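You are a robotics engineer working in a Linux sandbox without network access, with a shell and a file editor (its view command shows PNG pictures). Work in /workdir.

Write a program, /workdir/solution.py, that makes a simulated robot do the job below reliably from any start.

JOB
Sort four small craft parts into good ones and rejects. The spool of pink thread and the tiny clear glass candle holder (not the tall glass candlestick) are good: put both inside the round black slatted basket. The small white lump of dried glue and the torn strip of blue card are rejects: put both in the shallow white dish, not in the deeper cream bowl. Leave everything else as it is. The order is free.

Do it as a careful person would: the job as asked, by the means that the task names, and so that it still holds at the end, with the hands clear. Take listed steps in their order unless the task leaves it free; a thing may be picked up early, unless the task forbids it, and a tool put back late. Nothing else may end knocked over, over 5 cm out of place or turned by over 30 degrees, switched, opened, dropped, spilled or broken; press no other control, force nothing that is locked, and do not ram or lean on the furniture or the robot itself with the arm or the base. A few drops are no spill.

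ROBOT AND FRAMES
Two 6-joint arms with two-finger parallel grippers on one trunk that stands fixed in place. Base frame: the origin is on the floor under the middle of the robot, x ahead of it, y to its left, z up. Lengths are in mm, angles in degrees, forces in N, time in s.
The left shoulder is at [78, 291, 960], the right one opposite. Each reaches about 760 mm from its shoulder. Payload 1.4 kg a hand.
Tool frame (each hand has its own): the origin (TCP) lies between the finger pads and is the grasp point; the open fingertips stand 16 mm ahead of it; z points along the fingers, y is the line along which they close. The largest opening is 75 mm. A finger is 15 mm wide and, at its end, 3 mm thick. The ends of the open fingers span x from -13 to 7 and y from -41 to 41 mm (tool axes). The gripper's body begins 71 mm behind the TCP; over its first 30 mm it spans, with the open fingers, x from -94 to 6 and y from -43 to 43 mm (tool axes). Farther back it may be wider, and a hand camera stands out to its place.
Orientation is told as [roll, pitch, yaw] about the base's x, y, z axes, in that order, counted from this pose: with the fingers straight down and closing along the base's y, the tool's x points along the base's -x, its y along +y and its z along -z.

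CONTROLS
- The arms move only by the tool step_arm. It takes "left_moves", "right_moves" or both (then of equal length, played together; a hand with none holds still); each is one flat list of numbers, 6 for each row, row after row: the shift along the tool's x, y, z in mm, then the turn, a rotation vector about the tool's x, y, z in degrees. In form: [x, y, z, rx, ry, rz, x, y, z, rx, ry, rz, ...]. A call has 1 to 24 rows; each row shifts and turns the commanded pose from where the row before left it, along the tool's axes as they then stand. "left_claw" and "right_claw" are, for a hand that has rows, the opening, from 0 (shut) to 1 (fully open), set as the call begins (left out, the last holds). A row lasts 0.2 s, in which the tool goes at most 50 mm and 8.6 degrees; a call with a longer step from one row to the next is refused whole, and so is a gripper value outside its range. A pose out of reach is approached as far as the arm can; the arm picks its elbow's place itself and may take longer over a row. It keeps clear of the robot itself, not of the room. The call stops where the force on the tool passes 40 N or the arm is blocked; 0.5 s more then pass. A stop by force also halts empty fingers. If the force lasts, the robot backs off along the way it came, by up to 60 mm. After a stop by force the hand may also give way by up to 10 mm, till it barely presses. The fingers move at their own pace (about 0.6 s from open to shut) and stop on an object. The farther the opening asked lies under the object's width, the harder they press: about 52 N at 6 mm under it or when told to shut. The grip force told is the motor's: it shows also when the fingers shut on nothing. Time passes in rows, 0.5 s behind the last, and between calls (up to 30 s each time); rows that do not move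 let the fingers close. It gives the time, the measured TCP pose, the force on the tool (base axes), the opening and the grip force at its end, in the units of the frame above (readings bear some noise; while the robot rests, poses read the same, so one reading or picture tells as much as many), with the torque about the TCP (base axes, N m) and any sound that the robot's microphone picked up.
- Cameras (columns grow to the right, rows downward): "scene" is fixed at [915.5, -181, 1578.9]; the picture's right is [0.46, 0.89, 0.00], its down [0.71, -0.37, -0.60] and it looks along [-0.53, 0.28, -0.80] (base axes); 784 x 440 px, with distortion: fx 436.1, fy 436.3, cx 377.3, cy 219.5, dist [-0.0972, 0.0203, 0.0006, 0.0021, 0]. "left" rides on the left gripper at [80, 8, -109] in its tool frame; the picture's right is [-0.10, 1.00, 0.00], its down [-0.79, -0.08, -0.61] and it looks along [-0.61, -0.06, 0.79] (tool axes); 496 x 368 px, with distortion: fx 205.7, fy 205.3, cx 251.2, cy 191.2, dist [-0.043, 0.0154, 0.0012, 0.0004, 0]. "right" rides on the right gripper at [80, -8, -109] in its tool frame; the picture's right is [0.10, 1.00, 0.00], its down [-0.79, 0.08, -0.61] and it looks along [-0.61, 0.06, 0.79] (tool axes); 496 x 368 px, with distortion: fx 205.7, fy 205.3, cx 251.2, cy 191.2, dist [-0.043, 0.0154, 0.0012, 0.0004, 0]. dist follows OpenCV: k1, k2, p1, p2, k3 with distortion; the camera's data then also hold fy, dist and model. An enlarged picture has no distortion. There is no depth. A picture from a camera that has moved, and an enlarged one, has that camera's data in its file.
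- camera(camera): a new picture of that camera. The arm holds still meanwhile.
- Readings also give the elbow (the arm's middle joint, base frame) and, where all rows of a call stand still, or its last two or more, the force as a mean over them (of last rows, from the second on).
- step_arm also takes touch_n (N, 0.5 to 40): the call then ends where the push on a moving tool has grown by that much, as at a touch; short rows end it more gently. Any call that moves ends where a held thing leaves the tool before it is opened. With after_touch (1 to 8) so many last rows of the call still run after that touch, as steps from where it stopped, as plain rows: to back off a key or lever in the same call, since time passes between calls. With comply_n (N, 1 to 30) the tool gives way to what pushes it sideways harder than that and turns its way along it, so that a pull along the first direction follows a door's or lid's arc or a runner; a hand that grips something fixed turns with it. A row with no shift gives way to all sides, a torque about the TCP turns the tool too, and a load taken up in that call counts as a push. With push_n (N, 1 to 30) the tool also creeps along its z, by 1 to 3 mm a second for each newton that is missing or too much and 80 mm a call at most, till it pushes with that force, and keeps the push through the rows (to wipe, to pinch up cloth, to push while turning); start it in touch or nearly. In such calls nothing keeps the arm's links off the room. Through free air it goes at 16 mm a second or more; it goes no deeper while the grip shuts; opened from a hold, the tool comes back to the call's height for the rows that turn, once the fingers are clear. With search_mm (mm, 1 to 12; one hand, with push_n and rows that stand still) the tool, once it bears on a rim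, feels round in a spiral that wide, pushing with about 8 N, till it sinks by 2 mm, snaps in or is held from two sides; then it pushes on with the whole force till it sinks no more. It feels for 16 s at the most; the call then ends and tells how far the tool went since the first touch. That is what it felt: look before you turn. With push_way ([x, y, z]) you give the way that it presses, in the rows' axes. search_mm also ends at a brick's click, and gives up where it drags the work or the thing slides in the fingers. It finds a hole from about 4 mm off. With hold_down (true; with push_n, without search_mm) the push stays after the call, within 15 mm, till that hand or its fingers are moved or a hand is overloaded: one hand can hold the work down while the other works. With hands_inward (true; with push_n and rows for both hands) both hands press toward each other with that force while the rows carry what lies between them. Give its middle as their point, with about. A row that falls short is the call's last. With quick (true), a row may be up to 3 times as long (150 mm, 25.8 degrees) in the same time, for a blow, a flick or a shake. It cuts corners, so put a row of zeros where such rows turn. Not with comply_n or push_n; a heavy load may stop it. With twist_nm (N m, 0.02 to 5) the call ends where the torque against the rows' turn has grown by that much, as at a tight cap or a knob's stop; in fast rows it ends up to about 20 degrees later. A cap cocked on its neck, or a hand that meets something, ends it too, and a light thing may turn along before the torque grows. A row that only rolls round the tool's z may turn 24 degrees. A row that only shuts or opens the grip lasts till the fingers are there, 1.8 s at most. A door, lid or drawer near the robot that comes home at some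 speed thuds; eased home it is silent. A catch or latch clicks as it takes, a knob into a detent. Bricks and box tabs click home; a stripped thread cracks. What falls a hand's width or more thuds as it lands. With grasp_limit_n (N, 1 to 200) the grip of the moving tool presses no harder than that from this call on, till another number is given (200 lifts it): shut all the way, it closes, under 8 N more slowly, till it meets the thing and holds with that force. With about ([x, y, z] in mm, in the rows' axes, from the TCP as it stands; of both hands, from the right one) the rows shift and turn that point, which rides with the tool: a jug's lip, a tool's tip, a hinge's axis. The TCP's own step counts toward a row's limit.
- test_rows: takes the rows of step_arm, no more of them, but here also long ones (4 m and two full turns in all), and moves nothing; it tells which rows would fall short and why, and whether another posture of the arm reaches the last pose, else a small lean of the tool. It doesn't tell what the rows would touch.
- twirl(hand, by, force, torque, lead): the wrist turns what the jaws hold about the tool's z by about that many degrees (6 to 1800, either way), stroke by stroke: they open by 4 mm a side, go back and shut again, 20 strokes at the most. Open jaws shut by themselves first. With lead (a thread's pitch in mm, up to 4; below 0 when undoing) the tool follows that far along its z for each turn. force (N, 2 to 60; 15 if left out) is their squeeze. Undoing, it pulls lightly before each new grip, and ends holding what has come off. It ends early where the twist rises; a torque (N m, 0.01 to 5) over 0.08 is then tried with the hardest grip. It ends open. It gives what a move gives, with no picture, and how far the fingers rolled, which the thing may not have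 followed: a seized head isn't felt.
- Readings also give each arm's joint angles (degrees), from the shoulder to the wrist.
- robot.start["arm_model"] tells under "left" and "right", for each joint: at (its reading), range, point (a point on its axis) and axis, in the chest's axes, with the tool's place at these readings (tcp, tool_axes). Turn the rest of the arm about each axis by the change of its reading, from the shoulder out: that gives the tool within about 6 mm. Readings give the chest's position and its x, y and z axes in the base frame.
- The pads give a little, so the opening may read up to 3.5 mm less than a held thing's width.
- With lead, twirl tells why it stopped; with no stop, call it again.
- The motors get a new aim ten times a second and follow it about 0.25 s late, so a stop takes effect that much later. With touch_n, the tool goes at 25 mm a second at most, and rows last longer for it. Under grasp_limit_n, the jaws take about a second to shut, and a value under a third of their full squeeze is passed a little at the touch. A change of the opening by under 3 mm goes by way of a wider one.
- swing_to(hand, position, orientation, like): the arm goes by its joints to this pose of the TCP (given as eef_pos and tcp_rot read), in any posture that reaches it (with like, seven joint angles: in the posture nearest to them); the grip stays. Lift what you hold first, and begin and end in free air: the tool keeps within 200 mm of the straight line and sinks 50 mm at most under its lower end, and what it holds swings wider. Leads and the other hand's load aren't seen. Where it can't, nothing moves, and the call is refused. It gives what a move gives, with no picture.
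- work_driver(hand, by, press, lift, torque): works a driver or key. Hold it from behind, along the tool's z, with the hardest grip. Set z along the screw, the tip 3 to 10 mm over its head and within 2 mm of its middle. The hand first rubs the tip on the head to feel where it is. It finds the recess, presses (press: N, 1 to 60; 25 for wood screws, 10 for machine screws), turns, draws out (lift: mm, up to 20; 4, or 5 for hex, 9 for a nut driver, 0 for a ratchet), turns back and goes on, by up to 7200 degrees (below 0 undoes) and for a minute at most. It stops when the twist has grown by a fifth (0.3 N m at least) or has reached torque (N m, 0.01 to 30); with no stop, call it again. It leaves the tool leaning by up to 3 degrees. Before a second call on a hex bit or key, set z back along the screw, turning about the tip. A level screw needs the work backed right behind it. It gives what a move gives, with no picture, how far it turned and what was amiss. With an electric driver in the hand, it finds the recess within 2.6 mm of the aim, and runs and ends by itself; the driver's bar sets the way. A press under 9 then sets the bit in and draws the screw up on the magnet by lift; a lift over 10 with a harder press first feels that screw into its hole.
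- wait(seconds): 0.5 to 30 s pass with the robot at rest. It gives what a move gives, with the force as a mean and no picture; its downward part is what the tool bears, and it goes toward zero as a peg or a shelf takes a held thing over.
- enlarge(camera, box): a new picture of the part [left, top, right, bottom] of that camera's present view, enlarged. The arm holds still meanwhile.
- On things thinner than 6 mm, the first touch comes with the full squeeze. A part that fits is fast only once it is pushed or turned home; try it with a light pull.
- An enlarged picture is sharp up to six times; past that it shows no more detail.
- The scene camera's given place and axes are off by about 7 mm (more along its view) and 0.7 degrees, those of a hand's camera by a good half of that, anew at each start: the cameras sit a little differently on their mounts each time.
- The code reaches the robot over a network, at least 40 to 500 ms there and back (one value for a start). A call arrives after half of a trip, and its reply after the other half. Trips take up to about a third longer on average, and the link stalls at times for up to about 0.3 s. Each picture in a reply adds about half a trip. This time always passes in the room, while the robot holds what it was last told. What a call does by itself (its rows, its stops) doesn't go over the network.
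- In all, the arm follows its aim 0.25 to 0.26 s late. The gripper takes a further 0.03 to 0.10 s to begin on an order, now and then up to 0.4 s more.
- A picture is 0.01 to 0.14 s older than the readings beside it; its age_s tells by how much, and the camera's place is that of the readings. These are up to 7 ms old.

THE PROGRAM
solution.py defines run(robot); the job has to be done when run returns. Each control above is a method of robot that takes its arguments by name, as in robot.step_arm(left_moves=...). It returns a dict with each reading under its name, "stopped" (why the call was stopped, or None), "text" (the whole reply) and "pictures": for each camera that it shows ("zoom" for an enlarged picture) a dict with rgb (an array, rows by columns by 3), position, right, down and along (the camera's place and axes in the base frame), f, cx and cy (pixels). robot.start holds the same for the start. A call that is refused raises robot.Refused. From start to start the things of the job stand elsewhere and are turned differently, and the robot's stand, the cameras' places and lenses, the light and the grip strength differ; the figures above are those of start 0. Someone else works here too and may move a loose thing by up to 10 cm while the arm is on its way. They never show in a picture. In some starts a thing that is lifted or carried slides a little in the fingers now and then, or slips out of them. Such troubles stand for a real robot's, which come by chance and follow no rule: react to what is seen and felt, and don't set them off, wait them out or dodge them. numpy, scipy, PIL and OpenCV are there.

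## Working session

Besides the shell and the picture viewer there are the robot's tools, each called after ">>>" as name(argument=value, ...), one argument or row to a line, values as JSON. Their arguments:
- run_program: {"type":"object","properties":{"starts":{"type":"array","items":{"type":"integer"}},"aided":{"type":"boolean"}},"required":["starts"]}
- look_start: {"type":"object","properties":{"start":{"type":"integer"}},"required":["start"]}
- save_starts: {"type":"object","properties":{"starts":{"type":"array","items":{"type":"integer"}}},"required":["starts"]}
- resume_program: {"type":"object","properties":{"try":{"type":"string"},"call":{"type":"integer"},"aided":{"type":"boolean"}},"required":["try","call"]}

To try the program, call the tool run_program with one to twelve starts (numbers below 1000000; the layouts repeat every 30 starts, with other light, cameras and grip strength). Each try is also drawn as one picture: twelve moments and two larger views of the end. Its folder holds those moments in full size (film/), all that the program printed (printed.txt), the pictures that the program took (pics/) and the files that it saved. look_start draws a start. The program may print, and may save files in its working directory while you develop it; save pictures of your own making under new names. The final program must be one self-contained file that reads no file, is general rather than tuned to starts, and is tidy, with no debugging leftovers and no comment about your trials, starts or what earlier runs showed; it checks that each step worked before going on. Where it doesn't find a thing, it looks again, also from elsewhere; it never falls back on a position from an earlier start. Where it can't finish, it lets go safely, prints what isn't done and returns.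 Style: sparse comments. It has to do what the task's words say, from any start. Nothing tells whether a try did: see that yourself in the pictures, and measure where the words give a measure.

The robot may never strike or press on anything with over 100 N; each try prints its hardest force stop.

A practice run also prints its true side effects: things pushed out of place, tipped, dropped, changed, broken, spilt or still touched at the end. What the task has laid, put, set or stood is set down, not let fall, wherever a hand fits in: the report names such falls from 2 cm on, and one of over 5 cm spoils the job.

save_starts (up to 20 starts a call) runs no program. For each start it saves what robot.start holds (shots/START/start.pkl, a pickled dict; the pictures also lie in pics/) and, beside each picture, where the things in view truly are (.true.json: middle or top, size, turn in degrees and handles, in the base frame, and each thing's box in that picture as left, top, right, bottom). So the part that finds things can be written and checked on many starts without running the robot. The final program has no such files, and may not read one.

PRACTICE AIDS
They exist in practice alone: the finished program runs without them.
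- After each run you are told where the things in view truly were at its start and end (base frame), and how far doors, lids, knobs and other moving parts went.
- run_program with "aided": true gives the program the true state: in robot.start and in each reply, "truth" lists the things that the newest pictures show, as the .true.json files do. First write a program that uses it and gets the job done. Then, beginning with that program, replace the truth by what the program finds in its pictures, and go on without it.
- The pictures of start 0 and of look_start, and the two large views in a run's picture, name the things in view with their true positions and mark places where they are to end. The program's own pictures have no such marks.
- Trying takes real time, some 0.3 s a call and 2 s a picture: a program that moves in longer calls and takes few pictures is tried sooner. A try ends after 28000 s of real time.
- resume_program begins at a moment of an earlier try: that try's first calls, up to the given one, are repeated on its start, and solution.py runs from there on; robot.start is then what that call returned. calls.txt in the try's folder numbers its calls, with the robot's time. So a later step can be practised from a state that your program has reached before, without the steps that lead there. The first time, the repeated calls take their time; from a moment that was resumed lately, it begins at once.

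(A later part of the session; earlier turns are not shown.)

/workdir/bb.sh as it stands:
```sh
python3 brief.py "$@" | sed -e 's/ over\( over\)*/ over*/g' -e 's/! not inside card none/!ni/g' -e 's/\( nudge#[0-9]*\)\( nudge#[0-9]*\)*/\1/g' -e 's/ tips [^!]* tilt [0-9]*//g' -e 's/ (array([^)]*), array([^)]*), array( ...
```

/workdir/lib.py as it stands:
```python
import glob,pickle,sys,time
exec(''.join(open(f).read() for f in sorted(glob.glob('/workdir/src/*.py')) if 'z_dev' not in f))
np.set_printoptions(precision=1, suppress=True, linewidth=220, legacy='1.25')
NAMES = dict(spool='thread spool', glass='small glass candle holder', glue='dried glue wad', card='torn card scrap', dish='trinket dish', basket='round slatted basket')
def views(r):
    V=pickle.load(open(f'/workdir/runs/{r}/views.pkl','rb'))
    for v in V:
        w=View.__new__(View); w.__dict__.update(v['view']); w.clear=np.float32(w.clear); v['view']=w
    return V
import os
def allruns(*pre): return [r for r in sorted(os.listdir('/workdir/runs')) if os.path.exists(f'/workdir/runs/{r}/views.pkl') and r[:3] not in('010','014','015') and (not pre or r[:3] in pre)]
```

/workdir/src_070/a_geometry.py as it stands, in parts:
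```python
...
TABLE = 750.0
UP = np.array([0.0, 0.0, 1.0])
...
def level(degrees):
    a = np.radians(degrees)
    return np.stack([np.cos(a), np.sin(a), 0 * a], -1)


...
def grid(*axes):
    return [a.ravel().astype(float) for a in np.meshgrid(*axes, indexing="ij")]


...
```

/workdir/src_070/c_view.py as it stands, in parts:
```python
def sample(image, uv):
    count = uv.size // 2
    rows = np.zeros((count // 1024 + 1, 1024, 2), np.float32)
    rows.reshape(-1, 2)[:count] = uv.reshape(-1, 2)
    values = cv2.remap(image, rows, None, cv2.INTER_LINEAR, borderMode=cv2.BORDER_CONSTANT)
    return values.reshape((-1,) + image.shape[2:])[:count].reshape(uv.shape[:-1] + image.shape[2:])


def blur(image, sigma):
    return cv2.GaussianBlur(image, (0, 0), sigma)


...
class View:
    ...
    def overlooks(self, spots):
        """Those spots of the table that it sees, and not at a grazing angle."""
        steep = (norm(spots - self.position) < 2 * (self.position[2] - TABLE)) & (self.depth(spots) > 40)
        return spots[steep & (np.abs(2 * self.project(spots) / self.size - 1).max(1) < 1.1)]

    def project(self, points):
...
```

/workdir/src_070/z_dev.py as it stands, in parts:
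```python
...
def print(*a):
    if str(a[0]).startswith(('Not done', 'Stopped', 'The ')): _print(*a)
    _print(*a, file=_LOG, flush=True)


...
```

```bash
cd /workdir && bash bb.sh 071 | cut -c1-330; grep -v -e steer -e plan runs/071_start5029/dev.txt | cut -c1-170 | head -70
```

```text
071_start5020 ! follow #14 hand ['basket 1.23 at [639.  -9.] yaw 0 err [ 6.9 10.2]', 'dish 0.97 at [505. 153.] yaw 0 err [0. 0.]'] over* 
   GLASS s0.71(-1,-4) s0.74(-5,-3) g29.9 f3 f2 mv:glass(1,0,-4)#41 
   SPOOL s0.78(0,0) s0.72(0,-1) g26.0 f2 f2 mv:glass(5,2,0)#70 !heldup#71 gap26.0 !notlowered mv:glass(-8,-6,-1)#72 f2 f2 mv:glass(4,1,0)#83 !heldup#84 gap26.0 !notlowered mv:glass(-5,-2,0)#85 f2 f2 mv:glass(6,2,0)#96 !heldup#99 gap26.0 !notlowered f2 f2 mv:glass(6,3,0)#110 mv:basket(5,0,0)#113 STOP#113stopped in row 4 (right ha
   CARD s0.90(-2,-1) s0.78(-2,-1) L1.8 g16.2 f12 f11 nudge#178 mv:card(3,-1,-5)#180 
   GLUE s0.93(1,2) s0.93(1,3) L4.1 !eased#202 gap47.8 L4.1 g34.2 f16 f16 STOP#210left !heldup#210 gap20.7 !notlowered !putback#211 gap0.0 ! not inside glue none survey over* ! not inside glue none ! peer glue False survey over* ! not inside glue none ! peer glue False survey over* ! not inside glue none ! peer glue False survey 
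071_start5029 
   GLASS ! lost none (close 0.00) !failed#15 gap75.0 ! not inside glass none survey over* 
   SPOOL s0.74(-1,2) s0.72(-3,2) g27.0 f23 f22 nudge#65 mv:spool(5,4,-12)#68 nudge#68 
   CARD s0.46(1,0) ! lost none (close 0.39) !failed#86 gap75.0 !ni survey over* 
   GLUE s0.55(-3,5) s0.61(-3,5) L-0.6 g36.2 f4 f4 mv:wad(1,3,-9)#141 survey over* survey over* survey over* survey over* survey over* survey over* Not done: the glass is not in the basket. Not done: the card is not in the dish.
SURVEY ['glass', 'spool', 'card', 'glue']
  sight glass 0.96 at [553. -16.] yaw 0 err [0.7 0.7]
  sight glass 0.94 at [553. -16.] yaw 0 err [0.2 1.2]
  sight spool 0.86 at [495.  35.] yaw 0 err [3.8 0.9]
  sight card 0.82 at [505. -63.] yaw 2 err [2.3 1.8] eyaw 0
  sight card 0.82 at [505. -63.] yaw 2 err [2.3 1.7] eyaw 0
  sight glue 1.18 at [388.  95.] yaw 88 err [4.8 1.3] eyaw 1
  sight glass 0.95 at [553. -16.] yaw 0 err [0.7 1.3]
  sight glass 0.93 at [553. -16.] yaw 0 err [0.2 1.2]
  sight spool 0.86 at [495.  35.] yaw 0 err [3.8 0.9]
  sight card 0.82 at [505. -63.] yaw 2 err [2.3 1.8] eyaw 0
  sight card 0.82 at [505. -63.] yaw 2 err [2.3 1.7] eyaw 0
  sight glue 1.16 at [389.  96.] yaw 88 err [5.8 1.5] eyaw 1
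OVER [565.7  59.8 750. ]
  look #9 ['basket', 'dish'] twist [-2.1  3.1 -1.8] shift [-2.6 -6.1 -9. ] mounts 0
PICK glass 22.9 glass 0.96 at [553. -16.] yaw 0 err [1.1 0.5]
  look #11 ['basket', 'dish'] twist [-1.3  3.5 -0.8] shift [ -3.4  -8.9 -12.1] mounts 1
! lost none (close 0.00)
  ! failed #15 tips 125.3 cmd [ 1.4  1.4 10. ] F [-1.1  0.2 -2.1] gap 75.0 0.1 obj(tool) [ 81.   -0.7 100.3] z 764.0 tilt 0
! not inside glass none
SURVEY ['glass']
  sight glass 0.97 at [553. -16.] yaw 0 err [0.7 0.7]
  sight glass 0.95 at [554. -16.] yaw 0 err [1. 1.]
  sight glass 0.97 at [553. -16.] yaw 0 err [0.4 1.1]
OVER [518.8  21.3 750. ]
  look #28 ['basket', 'dish'] twist [-1.3  2.4 -2. ] shift [-3.9 -6.2 -9.9] mounts 1
OVER [ 601. -155.  750.]
  look #30 ['basket', 'dish'] twist [ 0.3  2.6 -1.3] shift [-5.2 -3.7 -8.2] mounts 2
OVER [ 465.8 -191.2  750. ]
  look #32 ['basket', 'dish'] twist [ 0.2  2.8 -1.4] shift [-4.9 -1.6 -7.7] mounts 3
OVER [395.5 -47.1 750. ]
  look #34 ['basket', 'dish'] twist [-1.9  2.3 -2.1] shift [-3.6 -2.  -8. ] mounts 4
OVER [276.4  60.1 750. ]
  look #36 ['basket', 'dish'] twist [-3.5  1.8 -2.7] shift [-0.3 -2.6 -8.9] mounts 5
OVER [381.3 158.8 750. ]
  look #38 ['basket', 'dish'] twist [-3.7  1.9 -2.4] shift [ -0.8  -4.2 -10. ] mounts 6
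OVER [657.7  45.1 750. ]
  look #40 ['basket', 'dish'] twist [-1.8  3.5 -1.3] shift [-3.7 -7.5 -7.1] mounts 7
OVER [ 744.8 -154.4  750. ]
  look #42 ['basket'] twist [ 0.1  3.1 -0.3] shift [-5.  -6.5 -6.8] mounts 8
PICK spool 72.1 spool 0.86 at [495.  35.] yaw 0 err [3.6 1. ]
  look #44 ['basket', 'dish'] twist [-2.   3.3 -1.4] shift [ -1.4  -9.2 -12.4] mounts 9
  spot spool 0.74 at [490.  37.] yaw 0 err [-1.7  2.7] (close 0.74)
  look #48 ['basket', 'dish'] twist [-2.   3.1 -1.7] shift [ -1.  -10.  -13.3] mounts 9
  spot spool 0.72 at [488.  36.] yaw 0 err [-3.1  2.1] (close 0.72)
  shut    #52 tips 27.2 cmd [-1.7  0.3 -5.2] F [-2.1 -2.   1.4] gap 27.0 14.7 obj(tool) [12.3 -4.  18. ] z 772.0 tilt 0
  margin 85
  picked  #54 tips 71.6 cmd [-1.3  0.6  5.5] F [ 2.3  3.5 -2.5] gap 27.0 14.7 obj(tool) [12.8 -2.2 19.5] z 815.0 tilt 1
  fall 23 [-16.2  16.6 -14.2  12.1  20.9]
  look #56 ['basket'] twist [-1.1  3.6 -1.3] shift [  1.7  -5.8 -16.9] mounts 9
  fall 22 [-17.7  15.7  -9.5   9.6  20.3]
  NUDGE round slatted basket [-1.  0.  0.] yaw 0.0 tilt 0 call 65
  lowered #66 tips 44.3 cmd [-1.5 -1.2  3.8] F [1.4 1.  0.5] gap 27.0 14.3 obj(tool) [15.2 -1.3 15.9] z 788.0 tilt 11
  settled #67 tips 43.2 cmd [-4.5 -2.1 -5.8] F [ 7.6  4.2 -0.6] gap 27.0 14.5 obj(tool) [14.8 -0.6 16.5] z 787.0 tilt 12
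  MOVED thread spool [709.0, 7.0, 787.0] [714.0, 11.0, 775.0] call 68
  NUDGE round slatted basket [-3.  2.  0.] yaw -2.0 tilt 0 call 68
  inside spool spool 0.89 at [725.  13.] yaw 0 err [-1.5  0.4]
PICK card 123.8 card 0.82 at [505. -63.] yaw 2 err [2.2 1.8] eyaw 0
  look #78 ['basket'] twist [-1.2  1.2 -1.9] shift [  0.5  -7.  -14.7] mounts 10
  spot card 0.46 at [504. -65.] yaw -4 err [ 1.8 -0.4] eyaw -6 (close 0.46)
  look #82 ['basket'] twist [-1.2  0.8 -1.6] shift [  0.6  -6.5 -14.4] mounts 10
! lost none (close 0.39)
  ! failed #86 tips 89.5 cmd [0.5 0.5 7.7] F [ 3.2  2.2 -0.4] gap 75.0 0.0 obj(tool) [31.  -0.4 93.3] z 759.0 tilt 0
! not inside card none
SURVEY ['card']
  sight card 0.86 at [504. -63.] yaw 2 err [1.  1.8] eyaw 0
  sight card 0.86 at [505. -63.] yaw 2 err [1.9 1.7] eyaw 0
  sight card 0.86 at [505. -63.] yaw 2 err [2.2 1.8] eyaw 0
  sight card 0.85 at [505. -63.] yaw 2 err [2.2 1.7] eyaw 0
OVER [518.8  21.3 750. ]
```

View /workdir/o2.png

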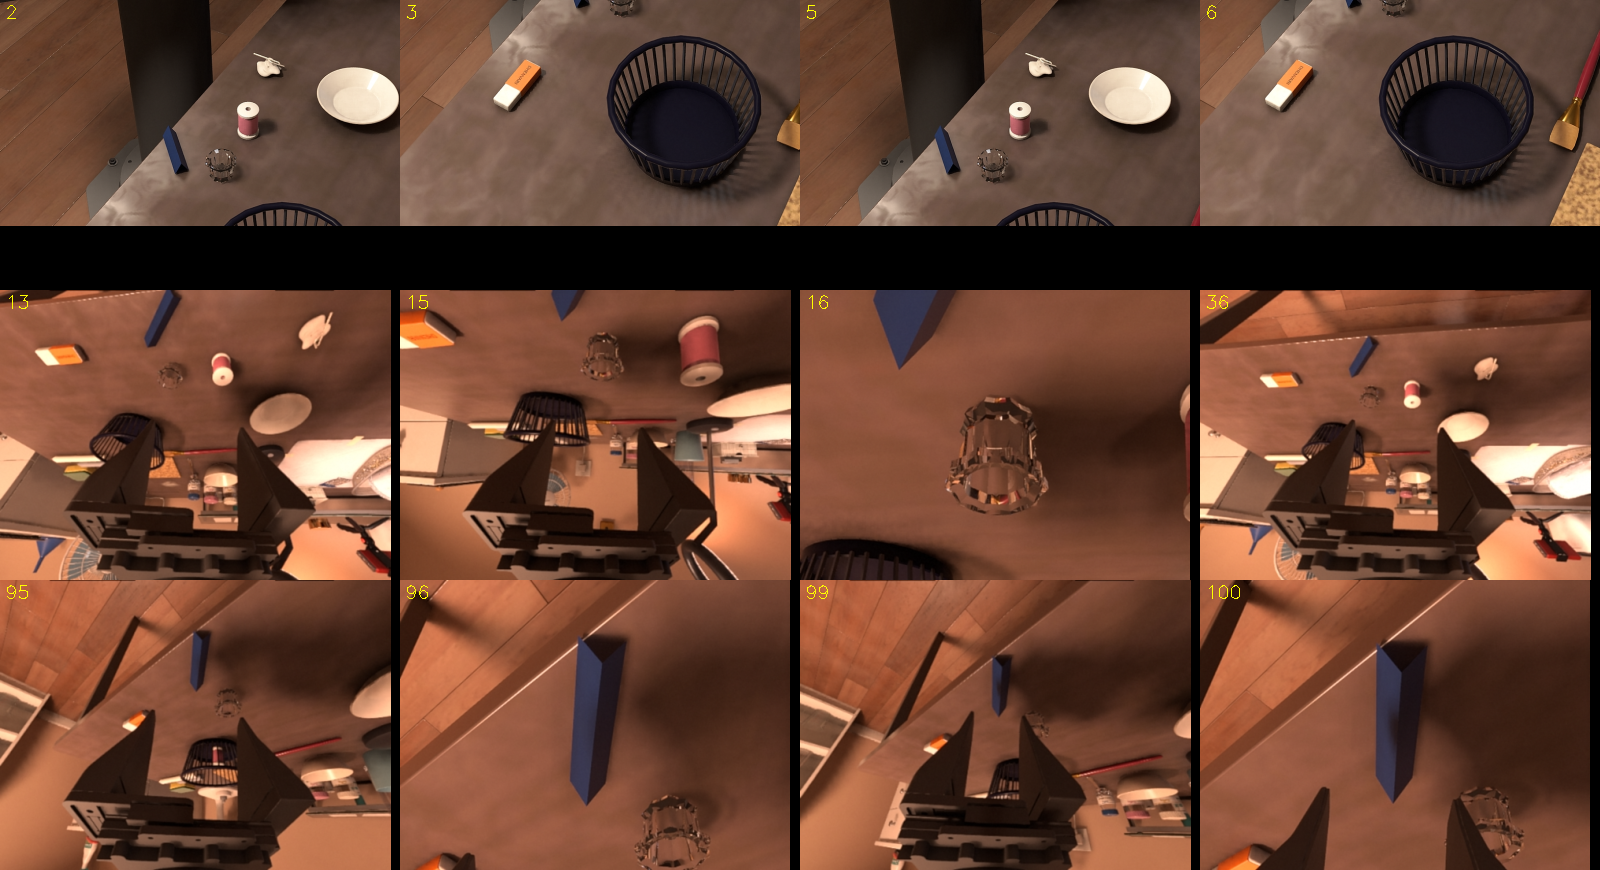

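View /workdir/o1.png

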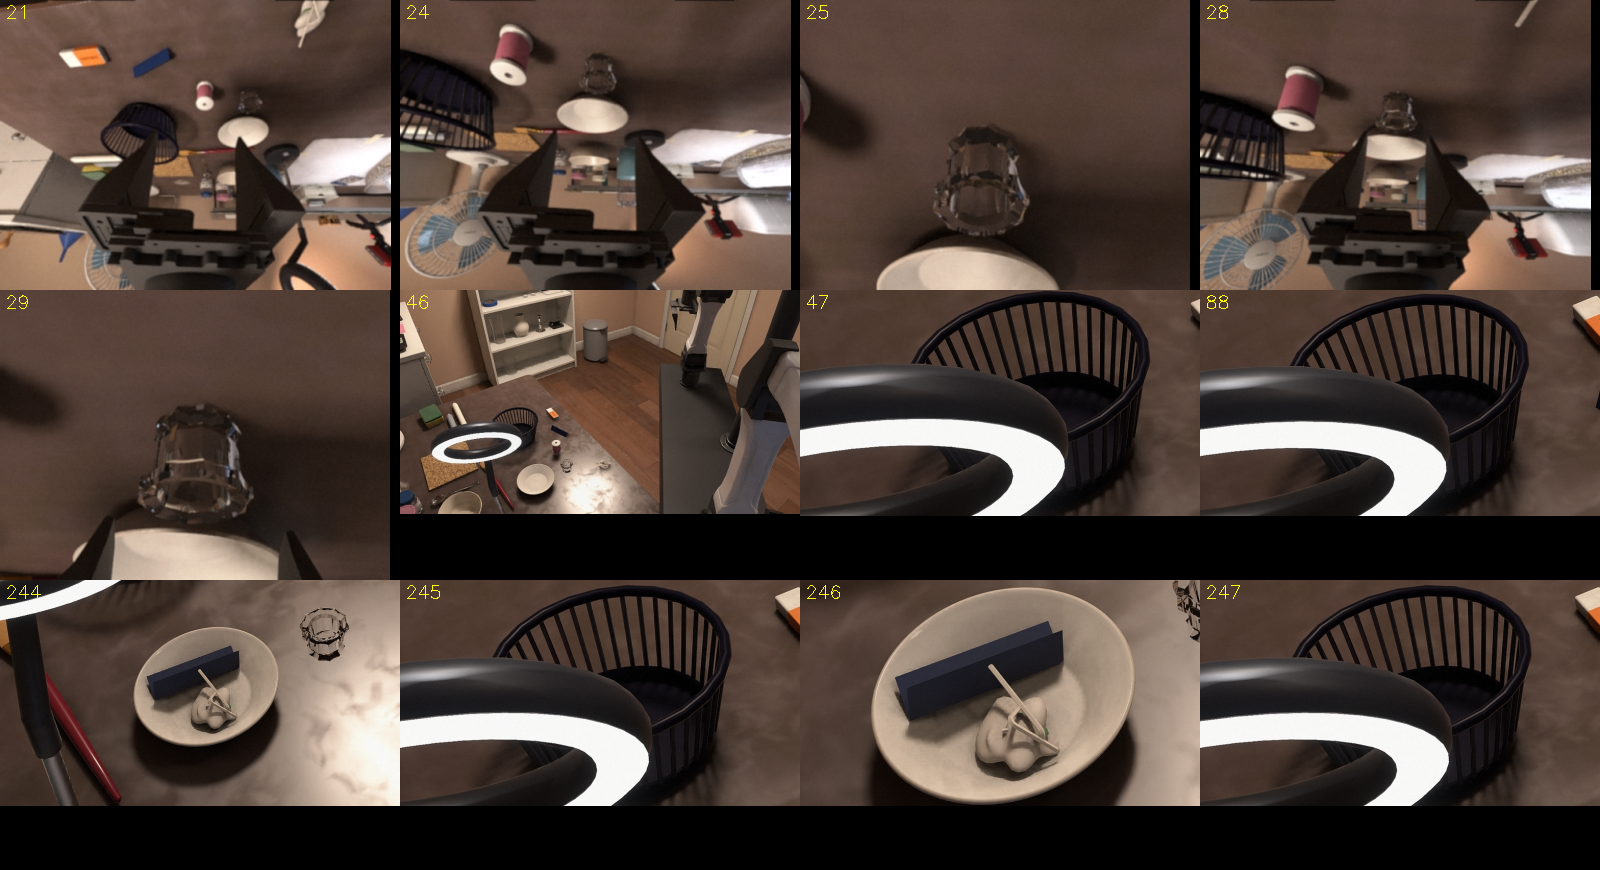

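```bash
cd /workdir && grep -v -e sight runs/071_start5020/dev.txt | cut -c1-190 | sed -n 1,125p; sed -n 110,233p src/c_view.py
```

```text
SURVEY ['glass', 'spool', 'card', 'glue']
SURVEY []
OVER [518.8  21.1 750. ]
! follow #14 hand ['basket 1.23 at [639.  -9.] yaw 0 err [ 6.9 10.2]', 'dish 0.97 at [505. 153.] yaw 0 err [0. 0.]']
  look #14 ['dish'] twist [ 1.1 -1.6  0.5] shift [7.3 8.5 4.2] mounts 1
OVER [523.3  36.9 750. ]
  look #16 ['basket', 'dish'] twist [ 0.7 -2.5  0.1] shift [2.9 8.4 5.5] mounts 2
PICK glass 31.4 glass 0.90 at [440.  97.] yaw 0 err [-0.3  2. ]
  plan tilt 35 yaw 0 roll 0 gap 56 r 549 skew 46
  look #18 ['basket', 'dish'] twist [ 1.3 -1.7  0. ] shift [-6.6  0.   4.9] mounts 3
  spot glass 0.71 at [444.  95.] yaw 0 err [-1.5 -4.2] (close 0.71)
  plan tilt 35 yaw 0 roll 0 gap 56 r 550 skew 45
  look #22 ['basket', 'dish'] twist [ 1.3 -1.8 -0. ] shift [-7.5  0.2  4.7] mounts 3
  spot glass 0.74 at [440.  96.] yaw 0 err [-5.  -3.2] (close 0.74)
  plan tilt 35 yaw 0 roll 0 gap 56 r 549 skew 46
  shut    #26 tips 4.0 cmd [-1.9 -1.4 -6. ] F [-2.  -1.2  1.7] gap 29.9 17.0 obj(tool) [-3.2 -0.3 11. ] z 764.0 tilt 0
  margin 156
  picked  #28 tips 45.5 cmd [1.6 1.8 8.5] F [ 3.9  4.1 -0.9] gap 29.9 16.2 obj(tool) [-2.9  0.1 11.2] z 805.0 tilt 1
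  fall 3 [ 27.4   3.4 -16.5  14.9   0. ]
  look #30 ['basket'] twist [ 2.7 -2.  -0.1] shift [-3.7  7.5  9.5] mounts 3
  fall 2 [ 27.5   1.8 -22.7  14.6   0. ]
    steer #32 miss [2.2 0.1 3.5] z 122 cmd [ 1.1 -2.5 -7.3] F [3.  2.  0.5] room 48.9
    steer #33 miss [ 1.7 -1.5  2.7] z 102 cmd [ -0.6  -1.  -10. ] F [-9.2 -3.9  0.2] room 36.4
    steer #34 miss [-0.2 -0.9 -1.3] z 102 cmd [-0.3 -0.1 -8.7] F [2.8 1.5 2.3] room 35.3
    steer #36 miss [-2.6 -2.4 -6. ] z 77 cmd [ 2.3  2.2 -2.6] F [-14.4  -7.1   1.1] room 27.9
    steer #37 miss [1.6 1.2 4.3] z 54 cmd [ 0.8  1.  -6.9] F [-4.5 -2.3  1.6] room 19.4
    steer #38 miss [-0.   0.1 -1.9] z 41 cmd [ 0.8  0.9 -4.9] F [1.6 1.  0.3] room 14.0
    steer #39 miss [-0.5 -0.5  0.5] z 29 cmd [ 1.3  1.3 -5.4] F [-8.4 -4.9  2.5] room 8.7
  lowered #40 tips 11.8 cmd [ 1.3  1.3 -5.4] F [-8.4 -4.9  2.5] gap 29.9 16.9 obj(tool) [ 3.4 -4.6  6.5] z 772.0 tilt 15
  settled #40 tips 11.8 cmd [ 1.3  1.3 -5.4] F [-8.4 -4.9  2.5] gap 29.9 16.9 obj(tool) [ 3.4 -4.6  6.5] z 772.0 tilt 15
  MOVED small glass candle holder [664.0, -10.0, 772.0] [665.0, -10.0, 768.0] call 41
  inside glass glass 1.00 at [632. -32.] yaw 0 err [-25.4 -28.3]
PICK spool 84.4 spool 0.84 at [478.  22.] yaw 0 err [ 1.  -3.1]
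  plan tilt 34 yaw 0 roll 0 gap 54 r 527 skew 37
  look #51 ['basket', 'dish'] twist [ 1.6 -2.  -2.1] shift [-5.8  5.1  6.4] mounts 4
  spot spool 0.78 at [478.  26.] yaw 0 err [-0.5  0.3] (close 0.78)
  plan tilt 35 yaw 0 roll 0 gap 54 r 529 skew 37
  look #55 ['basket', 'dish'] twist [ 1.7 -2.2 -2. ] shift [-6.7  4.2  6. ] mounts 4
  spot spool 0.72 at [477.  24.] yaw 0 err [-0.9 -1.1] (close 0.72)
  plan tilt 35 yaw 0 roll 0 gap 54 r 528 skew 37
  shut    #59 tips 17.0 cmd [-1.3 -3.8 -7.8] F [-0.3 -0.1  0.5] gap 26.0 15.9 obj(tool) [ 6.6 -1.9 10.3] z 772.0 tilt 0
  margin 131
  picked  #61 tips 59.5 cmd [ 1.4 -0.2  7.4] F [ 3.5  1.8 -1.8] gap 26.0 15.7 obj(tool) [ 7.  -2.2 10.7] z 814.0 tilt 1
  fall 2 [21.5 18.9 14.5 11.7  0. ]
  look #63 ['basket', 'dish'] twist [ 1.4 -1.  -1.1] shift [-7.6  4.8  8.5] mounts 4
  fall 2 [20.1 20.6 16.5 10.4  0. ]
    steer #65 miss [0.9 1.5 3.7] z 136 cmd [ 1.4 -1.8 -9.1] F [-4.1 -0.5  1.1] room 55.7
    steer #66 miss [-0.1  0.8 -3.2] z 116 cmd [ 1.5 -2.6 -5.9] F [-14.4  -4.9  -0.5] room 36.4
    steer #68 miss [0.5 0.6 2.5] z 90 cmd [ 1.  -3.2 -8.4] F [-8.5 -4.3  0.8] room 25.7
    steer #69 miss [1.2 0.1 3.3] z 67 cmd [ -0.1  -3.2 -11.7] F [1.2 0.7 0.7] room 20.1
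  MOVED small glass candle holder [665.0, -10.0, 768.0] [670.0, -8.0, 768.0] call 70
    steer #70 miss [ 7.2  3.7 13.9] z 54 cmd [ -7.3  -6.9 -25.6] F [-10.1  -5.7   3.9] room 14.8
    steer #71 miss [ 8.8  5.  13.5] z 54 cmd [0. 0. 0.] F [0.5 1.2 3.4] room 13.0
  ! heldup [48, 25, 12, 0] #71 tips 50.7 cmd [0. 0. 0.] F [0.5 1.2 3.4] gap 26.0 15.9 obj(tool) [12.3 -2.1  6.3] z 804.0 tilt 9
  ! notlowered #71 tips 50.7 cmd [0. 0. 0.] F [0.5 1.2 3.4] gap 26.0 15.9 obj(tool) [12.3 -2.1  6.3] z 804.0 tilt 9
  MOVED small glass candle holder [670.0, -8.0, 769.0] [662.0, -14.0, 768.0] call 72
  fall 2 [31.1 -1.9  0.3 12.2  0. ]
  look #74 ['basket'] twist [ 2.1 -1.4 -1. ] shift [-7.8  4.5  8.5] mounts 4
  fall 2 [30.2 -4.3  1.2 12.8  0. ]
    steer #76 miss [2.2 0.9 8.3] z 136 cmd [ 2.9 -0.1  0.9] F [10.8  6.2 -0.1] room 57.9
    steer #77 miss [-1.4 -2.2 -1.3] z 136 cmd [4.4 2.  2.2] F [-10.5  -4.9  -0.8] room 55.2
    steer #78 miss [ 1.8 -0.3 14.4] z 116 cmd [  2.6   2.3 -12.2] F [ 0.1 -0.2  0.6] room 49.7
    steer #79 miss [ 0.5 -1.6 -0.9] z 116 cmd [  2.2   3.9 -11.4] F [5.3 2.6 0.3] room 40.5
    steer #81 miss [-0.5  1.   0.2] z 90 cmd [  2.7   2.8 -11.6] F [-15.9  -8.6   0.2] room 28.0
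    steer #82 miss [ 0.6 -0.6  2.2] z 67 cmd [  2.2   3.4 -13.8] F [-14.   -6.7   2.4] room 18.5
  MOVED small glass candle holder [662.0, -14.0, 768.0] [666.0, -13.0, 768.0] call 83
    steer #83 miss [ 6.2  2.4 13.2] z 54 cmd [ -4.    0.9 -27.1] F [-14.   -6.4   4.8] room 11.9
    steer #84 miss [ 8.7  3.9 13.3] z 54 cmd [0. 0. 0.] F [5.8 3.3 2.2] room 8.9
  ! heldup [48, 25, 12, 0] #84 tips 52.1 cmd [0. 0. 0.] F [5.8 3.3 2.2] gap 26.0 15.6 obj(tool) [12.7 -4.   5.6] z 804.0 tilt 6
  ! notlowered #84 tips 52.1 cmd [0. 0. 0.] F [5.8 3.3 2.2] gap 26.0 15.6 obj(tool) [12.7 -4.   5.6] z 804.0 tilt 6
  MOVED small glass candle holder [666.0, -13.0, 768.0] [661.0, -15.0, 768.0] call 85
  fall 2 [11.8 16.5 24.3 10.6  0. ]
  look #87 ['basket', 'dish'] twist [ 1.1 -0.9 -1.2] shift [-6.8  3.4  7.9] mounts 4
  fall 2 [11.7 18.2 26.8 10.   0. ]
    steer #89 miss [-1.1  1.8  8. ] z 135 cmd [ 3.9 -1.2 -3.3] F [-3.8 -1.4  0.4] room 62.2
    steer #90 miss [ 0.8 -0.4  6.9] z 135 cmd [  3.1  -0.8 -10.2] F [-0.5  0.2  0.5] room 62.8
    steer #91 miss [1.7 0.3 5.2] z 115 cmd [  1.5  -1.1 -15.4] F [4.9 1.8 1.1] room 47.1
    steer #92 miss [ 0.8 -1.8 -1.9] z 115 cmd [  0.7   0.6 -13.5] F [-15.1  -5.3   1.2] room 44.8
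    steer #94 miss [0.5 0.1 2.6] z 90 cmd [  0.2   0.5 -16.1] F [-11.3  -6.    1.3] room 32.2
    steer #95 miss [-0.3  0.4  3.5] z 67 cmd [  0.6   0.1 -19.6] F [ 0.5 -1.3  1.1] room 25.2
  MOVED small glass candle holder [661.0, -15.0, 768.0] [667.0, -13.0, 768.0] call 96
    steer #96 miss [ 7.2  3.1 12.3] z 54 cmd [ -6.6  -3.  -31.9] F [-2.9 -0.7  3.5] room 22.6
    steer #97 miss [ 6.1  4.6 12.2] z 54 cmd [0. 0. 0.] F [-2.9 -1.7  2.3] room 21.2
    steer #98 miss [ 7.9  4.7 22.9] z 42 cmd [ -7.9  -4.7 -22.9] F [-2.9 -1.3  5.9] room 20.6
    steer #99 miss [10.2  7.  21.8] z 42 cmd [0. 0. 0.] F [-6.7 -3.5  8.6] room 17.6
  ! heldup [48, 25, 12, 0] #99 tips 46.2 cmd [0. 0. 0.] F [-6.7 -3.5  8.6] gap 26.0 15.6 obj(tool) [11.9 -1.7  2.6] z 803.0 tilt 7
  ! notlowered #99 tips 46.2 cmd [0. 0. 0.] F [-6.7 -3.5  8.6] gap 26.0 15.6 obj(tool) [11.9 -1.7  2.6] z 803.0 tilt 7
  fall 2 [ 25.9 -23.4 -28.7  14.3   0. ]
  look #102 ['basket'] twist [ 2.3 -2.2 -1.2] shift [-5.4  1.3  8.2] mounts 4
  fall 2 [ 24.5 -25.2 -32.5  15.4   0. ]
    steer #104 miss [-0.8 -0.4 -3.8] z 136 cmd [0.5 0.4 3.4] F [ 1.6 -0.2 -2.3] room 48.6
    steer #105 miss [ 1.7  1.8 12.6] z 116 cmd [-1.2 -1.4 -9.3] F [-3.1 -1.6  0.5] room 45.1
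    steer #106 miss [1.7 1.4 7.9] z 116 cmd [ -3.   -2.8 -17.2] F [-0.1 -0.2  0.8] room 41.3
    steer #108 miss [ 1.1 -1.   2. ] z 91 cmd [ -4.1  -1.8 -19.2] F [ 0.  -0.7  1.9] room 21.1
    steer #109 miss [ 0.9 -0.5  0.6] z 68 cmd [ -5.   -1.3 -19.9] F [-6.5 -3.5  0.8] room 15.0
  MOVED small glass candle holder [666.0, -12.0, 768.0] [672.0, -9.0, 768.0] call 110
    steer #110 miss [ 5.6  2.9 13.7] z 55 cmd [0. 0. 0.] F [1.1 0.5 2.9] room 9.8
    steer #111 miss [ 8.7  3.6 12.6] z 55 cmd [ -8.7  -3.6 -12.6] F [1.6 0.4 4. ] room 6.3
    steer #112 miss [12.3  4.  22.8] z 43 cmd [0. 0. 0.] F [2.  1.3 3.8] room 2.7
  MOVED round slatted basket [638.0, -22.0, 788.0] [643.0, -22.0, 788.0] call 113
  STOP call 113 stopped in row 4 (right hand): the arm was blocked; the commanded pose is now the measured one
    steer #113 miss [19.2  4.9 23.8] z 43 cmd [0. 0. 0.] F [7.  3.1 0.9] room -3.7
  ! heldup [48, 25, 12, 0] #113 tips 48.5 cmd [0. 0. 0.] F [7.  3.1 0.9] gap 26.0 14.7 obj(tool) [16.6 -1.6  1.4] z 802.0 tilt 11
  ! notlowered #113 tips 48.5 cmd [0. 0. 0.] F [7.  3.1 0.9] gap 26.0 14.7 obj(tool) [16.6 -1.6  1.4] z 802.0 tilt 11
  fall 2 [34.6  7.2 -0.  15.5  0. ]
  look #116 ['basket'] twist [ 2.1 -1.4 -1.6] shift [-7.8  1.4  8.6] mounts 4
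  fall 2 [34.5  7.1  0.1 15.4  0. ]
    steer #118 miss [-1.3  1.9  5.5] z 136 cmd [ 4.6 -0.2  4.5] F [10.3  5.1  0.7] room 54.2
    steer #119 miss [ 0.4  1.6 12.3] z 116 cmd [ 4.2 -1.8 -7.9] F [2.  0.7 1.3] room 41.4
    steer #120 miss [-1.1 -0.  -1.5] z 116 cmd [ 5.3 -1.7 -6.4] F [-0.3 -1.1  1.1] room 36.0
    steer #122 miss [-1.3 -0.6 -7. ] z 90 cmd [ 6.7 -1.1  0.5] F [-11.4  -4.6  -0.1] room 21.5
    steer #123 miss [1.9 1.3 9. ] z 67 cmd [ 4.8 -2.4 -8.5] F [-0.5  0.   2.4] room 13.5
    steer #124 miss [1.7 0.8 1.1] z 67 cmd [ 3.1 -3.2 -9.7] F [1.8 0.8 1.8] room 13.3
    steer #125 miss [ 5.7  2.9 13.2] z 54 cmd [ -2.6  -6.1 -22.9] F [-11.2  -5.4   3.6] room 8.8
    steer #126 miss [ 6.4  3.4 12.8] z 54 cmd [0. 0. 0.] F [-4.2 -1.6  3.8] room 7.9
    steer #127 miss [ 9.2  4.3 24.8] z 42 cmd [ -9.2  -4.3 -24.8] F [2.7 2.3 6.1] room 5.0
  NUDGE round slatted basket [2. 2. 0.] yaw 0.0 tilt 0 call 128
  MOVED small glass candle holder [678.0, -6.0, 768.0] [682.0, -2.0, 768.0] call 128
  STOP call 128 stopped in row 3 (right hand): the arm was blocked; the commanded pose is now the measured one
    steer #128 miss [15.7  8.6 26.4] z 42 cmd [0. 0. 0.] F [7.  2.3 0.1] room -2.7
  ! heldup [48, 25, 12, 0] #128 tips 54.3 cmd [0. 0. 0.] F [7.  2.3 0.1] gap 26.0 15.6 obj(tool) [16.5 -0.4  1.9] z 804.0 tilt 3
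  ! notlowered #128 tips 54.3 cmd [0. 0. 0.] F [7.  2.3 0.1] gap 26.0 15.6 obj(tool) [16.5 -0.4  1.9] z 804.0 tilt 3
  fall 16 [-15.6  23.3 -37.2   7.4  15. ]
  look #131 ['basket'] twist [ 2.1 -2.8 -1.7] shift [-8.1  1.4  7.6] mounts 4
  fall 17 [-14.1  24.  -35.5   9.2  15.2]
        ring = cv2.convexHull(uv.astype(np.float32), returnPoints=False)[:, 0]
        ring = np.append(ring, ring[0])
        run = np.concatenate([[0], np.cumsum(norm(np.diff(points[ring], axis=0)))])
        at = np.arange(0, run[-1], spacing)
        here, ahead = (np.column_stack([np.interp(s, run, c) for c in points[ring].T]) for s in (at, at + 0.5))
        tangent = self.project(ahead) - self.project(here)
        normals = tangent[:, ::-1] * [1, -1] / (norm(tangent)[:, None] + 1e-9)
        return here, normals * np.sign(np.median(((self.project(here) - uv.mean(0)) * normals).sum(1)))

    def relief(self, kind, distance):
        """A picture in which that container is higher than its surroundings."""
        red = np.log(blur(self.rgb[..., 0].astype(np.float32), 0.7) + 12)
        if kind == "dish":
            return red
        return cv2.morphologyEx(-red, cv2.MORPH_CLOSE, disc(min(5 * self.f[0] / distance, 16)))


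def edge_points(relief, clear, uv, normals, reach, least):
    """The steepest outward fall near each point, and whether there is one."""
    offsets = np.arange(-reach, reach + 0.01, 0.25)
    line = uv[:, None] + offsets[:, None] * normals[:, None]
    fall = sample(relief, line - normals[:, None]) - sample(relief, line + normals[:, None])
    fall *= sample(clear, line) > 0.99
    best = (fall * (1 - 0.4 * (offsets / reach) ** 2)).argmax(1)
    rows = np.arange(len(uv))
    return line[rows, best], (fall[rows, best] > least) & (best > 0) & (best < len(offsets) - 1)


def jacobian(function, x):
    base = function(x)
    return np.stack([(function(x + 0.05 * e) - base) / 0.05 for e in np.eye(len(x))], -1)


def align(outlines, place, spread, clear, least=0.12):
    """The parameters x with which `place(x, i, points)` lays each outline i on edges, and how well each matches.

    An outline is a function of x that gives its points and normals, paired with the picture that shows its edges.
    """
    rng = np.random.default_rng(0)
    x = np.zeros(len(spread))
    for scale, width in ((1.2, 3.0), (0.6, 2.5), (0.35, 1.5), (0.2, 1.0)):
        guesses = rng.normal(size=(2500, len(x))) * spread * scale * rng.uniform(0.3, 1, (2500, 1))
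        guesses[0] = 0
        score = -0.15 * (((x + guesses) / spread) ** 2).sum(1)
        for i, (curve, relief) in enumerate(outlines):
            points, normals = curve(x)
            if len(points):
                slopes = jacobian(lambda y: place(y, i, points), x)
                uv = place(x, i, points) + np.einsum("nij,tj->tni", slopes, guesses)
                soft, step = blur(relief, width), 1.3 * width * normals
                fall = np.clip(sample(soft, uv - step) - sample(soft, uv + step), -least, 3 * least) - least
                score += (fall * (sample(clear, uv) > 0.99)).sum(1) / (3 * least)
        x = x + guesses[score.argmax()]
    match = np.zeros(len(outlines))
    for reach in (5, 4, 3, 2.5, 2.5):
        found = []
        for i, (curve, relief) in enumerate(outlines):
            points, normals = curve(x)
            seen = sample(clear, place(x, i, points)) > 0.99 if len(points) else np.zeros(0, bool)
            match[i] = 0
            if seen.sum() >= 20:
                points, normals = points[seen], normals[seen]
                uv = place(x, i, points)
                edges, good = edge_points(relief, clear, uv, normals, reach, least)
                match[i] = (good & (norm(edges - uv) < 1.6)).mean()
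                if good.mean() > 0.4:
                    found.append((i, points[good], normals[good], edges[good]))
        if not found:
            break

        def misfit(y):
            # The points of one outline err together, so each outline counts as 20 of them at most.
            gaps = [((place(y, i, P) - edges) * n).sum(1) / (0.3 * reach) for i, P, n, edges in found]
            terms = [np.sign(g) * np.sqrt(np.log1p(g * g) * min(20 / len(g), 1)) for g in gaps]
            return np.concatenate(terms + [y / spread])

        x = least_squares(misfit, x, max_nfev=15).x
    return x, match


def fit_mount(view, p, R):
    """How far the hand camera sits from its stated place, from the outline of the open fingers."""
    outer = np.array([(7, 40.3, 15), (7, 42.5, 3), (7, 44.7, -10), (7, 57.2, -40)])
    inner = np.array([(-7.5, 38, 15), (-18, 38, 3), (-26, 38, -10)])
    relief = -np.log(blur(view.rgb[..., 0].astype(np.float32), 0.6) + 12)

    def place(x, _, points):
        return view.project(carried(p, R, points - x))

    def finger(side):
        points, normals = [[7.2, 39 * side, 16]], [[0, -1]]
        for edge, outward in ((outer, side), (inner, -side)):
            edge = edge * [1, side, 1]
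            for a, b in zip(edge, edge[1:]):
                du, dv = np.diff(place(0, 0, np.array([a, b])), axis=0)[0]
                points += [a + (b - a) * t for t in np.arange(0.06, 1, 0.125)]
                normals += [np.array([dv, -du]) / np.hypot(du, dv) * np.sign(dv) * outward] * 8
        return lambda x: (np.array(points), np.array(normals))

    x, match = align([(finger(side), relief) for side in (-1, 1)], place, np.full(3, 4.0), view.clear, 0.07)
    return x, match.min()


def fit_containers(view, pivot, containers, spread):
    """The camera's twist and shift that lay the containers on their pictures; their own shifts and matches."""
    def camera(x):
        return view.moved(pivot, x[:3], x[3:6])

    def slide(x, i):
        return np.append(x[6 + 2 * i:8 + 2 * i], 0)

    def place(x, i, points):
        return camera(x).project(points + slide(x, i))

    def curve(i):
        def outline(x):
            points, normals = camera(x).outline(containers[i].points() + slide(x, i), 5)
            sharp = (points[:, 2] > TABLE + 20) | (containers[i].kind == "basket")  # the dish's foot is in its shade
            return points[sharp] - slide(x, i), normals[sharp]
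        return outline

    outlines = [(curve(i), view.relief(c.kind, norm(c.at - view.position))) for i, c in enumerate(containers)]
    x, match = align(outlines, place, np.asarray(spread, float), view.clear)
    return x[:3], x[3:6], [slide(x, i) for i in range(len(containers))], match
```

>>> save_starts(
  starts=[5020,5029,409,600,601,602,603,604,605,606,607,608,609,610,611,612,613,614,615,616],
)

```text
shots/5020: start.pkl, pics/000_scene.true.json, pics/000_right.true.json, pics/000_left.true.json
shots/5029: start.pkl, pics/000_scene.true.json, pics/000_right.true.json, pics/000_left.true.json
shots/409: start.pkl, pics/000_scene.true.json, pics/000_right.true.json, pics/000_left.true.json
shots/600: start.pkl, pics/000_scene.true.json, pics/000_right.true.json, pics/000_left.true.json
shots/601: start.pkl, pics/000_scene.true.json, pics/000_right.true.json, pics/000_left.true.json
shots/602: start.pkl, pics/000_scene.true.json, pics/000_right.true.json, pics/000_left.true.json
shots/603: start.pkl, pics/000_scene.true.json, pics/000_right.true.json, pics/000_left.true.json
shots/604: start.pkl, pics/000_scene.true.json, pics/000_right.true.json, pics/000_left.true.json
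shots/605: start.pkl, pics/000_scene.true.json, pics/000_right.true.json, pics/000_left.true.json
shots/606: start.pkl, pics/000_scene.true.json, pics/000_right.true.json, pics/000_left.true.json
shots/607: start.pkl, pics/000_scene.true.json, pics/000_right.true.json, pics/000_left.true.json
shots/608: start.pkl, pics/000_scene.true.json, pics/000_right.true.json, pics/000_left.true.json
shots/609: start.pkl, pics/000_scene.true.json, pics/000_right.true.json, pics/000_left.true.json
shots/610: start.pkl, pics/000_scene.true.json, pics/000_right.true.json, pics/000_left.true.json
shots/611: start.pkl, pics/000_scene.true.json, pics/000_right.true.json, pics/000_left.true.json
shots/612: start.pkl, pics/000_scene.true.json, pics/000_right.true.json, pics/000_left.true.json
shots/613: start.pkl, pics/000_scene.true.json, pics/000_right.true.json, pics/000_left.true.json
shots/614: start.pkl, pics/000_scene.true.json, pics/000_right.true.json, pics/000_left.true.json
shots/615: start.pkl, pics/000_scene.true.json, pics/000_right.true.json, pics/000_left.true.json
shots/616: start.pkl, pics/000_scene.true.json, pics/000_right.true.json, pics/000_left.true.json
```

```bash
cd /workdir && cat > t_cast.py <<'E'
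from lib import *
np.set_printoptions(precision=2)
def cast(v):
    o,l=grid(np.arange(300,560,8),np.arange(-450,60,8))
    spots=v.overlooks(o[:,None]*level(45)+l[:,None]*level(135)+TABLE*UP)
    uv=v.project(spots);uv=uv[sample(v.clear,uv)>0.99]
    if len(uv)<60: return None
    c=np.log(sample(blur(v.rgb.astype(np.float32),1),uv)+8)
    return np.median(c[:,0]-c[:,1]),np.median(c[:,2]-c[:,1]),np.median(c[:,1])
out={}
for r in allruns():
    if r[:3]<'030': continue
    s=int(r.split('start')[1])
    if s in out: continue
    try: V=views(r)
    except Exception: continue
    h=[cast(v['view']) for v in V if v['tag']=='hand'];h=np.array([x for x in h if x])
    if len(h)>2: out[s]=(r,np.median(h,0),h[0],h.std(0),np.abs(h-np.median(h,0)).max(0))
pickle.dump(out,open('cast.pkl','wb'))
A=np.array([v[1] for v in out.values()]);print(len(A));print(np.percentile(A,[0,2,10,25,50,75,90,98,100],axis=0).T)
print('first-median',np.percentile([v[2]-v[1] for v in out.values()],[0,5,50,95,100],axis=0).T)
print('std',np.percentile([v[3] for v in out.values()],[50,95,100],axis=0).T)
for s,v in sorted(out.items(),key=lambda kv:-np.hypot(kv[1][1][0]-.24,kv[1][1][1]+.15))[:14]: print(v[0],v[1])
E
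time python3 t_cast.py
```

```text
87
[[ 0.17  0.22  0.24  0.25  0.26  0.28  0.29  0.32  0.49]
 [-0.29 -0.21 -0.19 -0.18 -0.17 -0.15 -0.14 -0.13 -0.12]
 [ 3.67  3.85  4.    4.1   4.17  4.24  4.29  4.38  4.47]]
first-median [[-0.02 -0.01 -0.    0.01  0.01]
 [-0.01 -0.    0.    0.02  0.03]
 [-0.22 -0.18  0.    0.3   0.41]]
std [[0.01 0.04 0.05]
 [0.01 0.02 0.04]
 [0.2  0.28 0.38]]
071_start5029 [ 0.49 -0.29  4.27]
032_start324 [ 0.35 -0.23  3.94]
047_start3021 [ 0.17 -0.13  4.37]
034_start429 [ 0.3  -0.2   4.16]
034_start442 [ 0.3  -0.19  4.27]
034_start421 [ 0.3  -0.19  3.96]
034_start427 [ 0.3 -0.2  4. ]
065_start338 [ 0.3  -0.19  3.97]
047_start3023 [ 0.29 -0.2   4.18]
066_start343 [ 0.3  -0.19  4.26]
068_start363 [ 0.3  -0.19  4.32]
035_start435 [ 0.29 -0.19  4.05]
035_start431 [ 0.29 -0.18  4.12]
041_start474 [ 0.28 -0.19  4.11]
real	0m4.734s
user	0m2.471s
sys	0m2.191s
```

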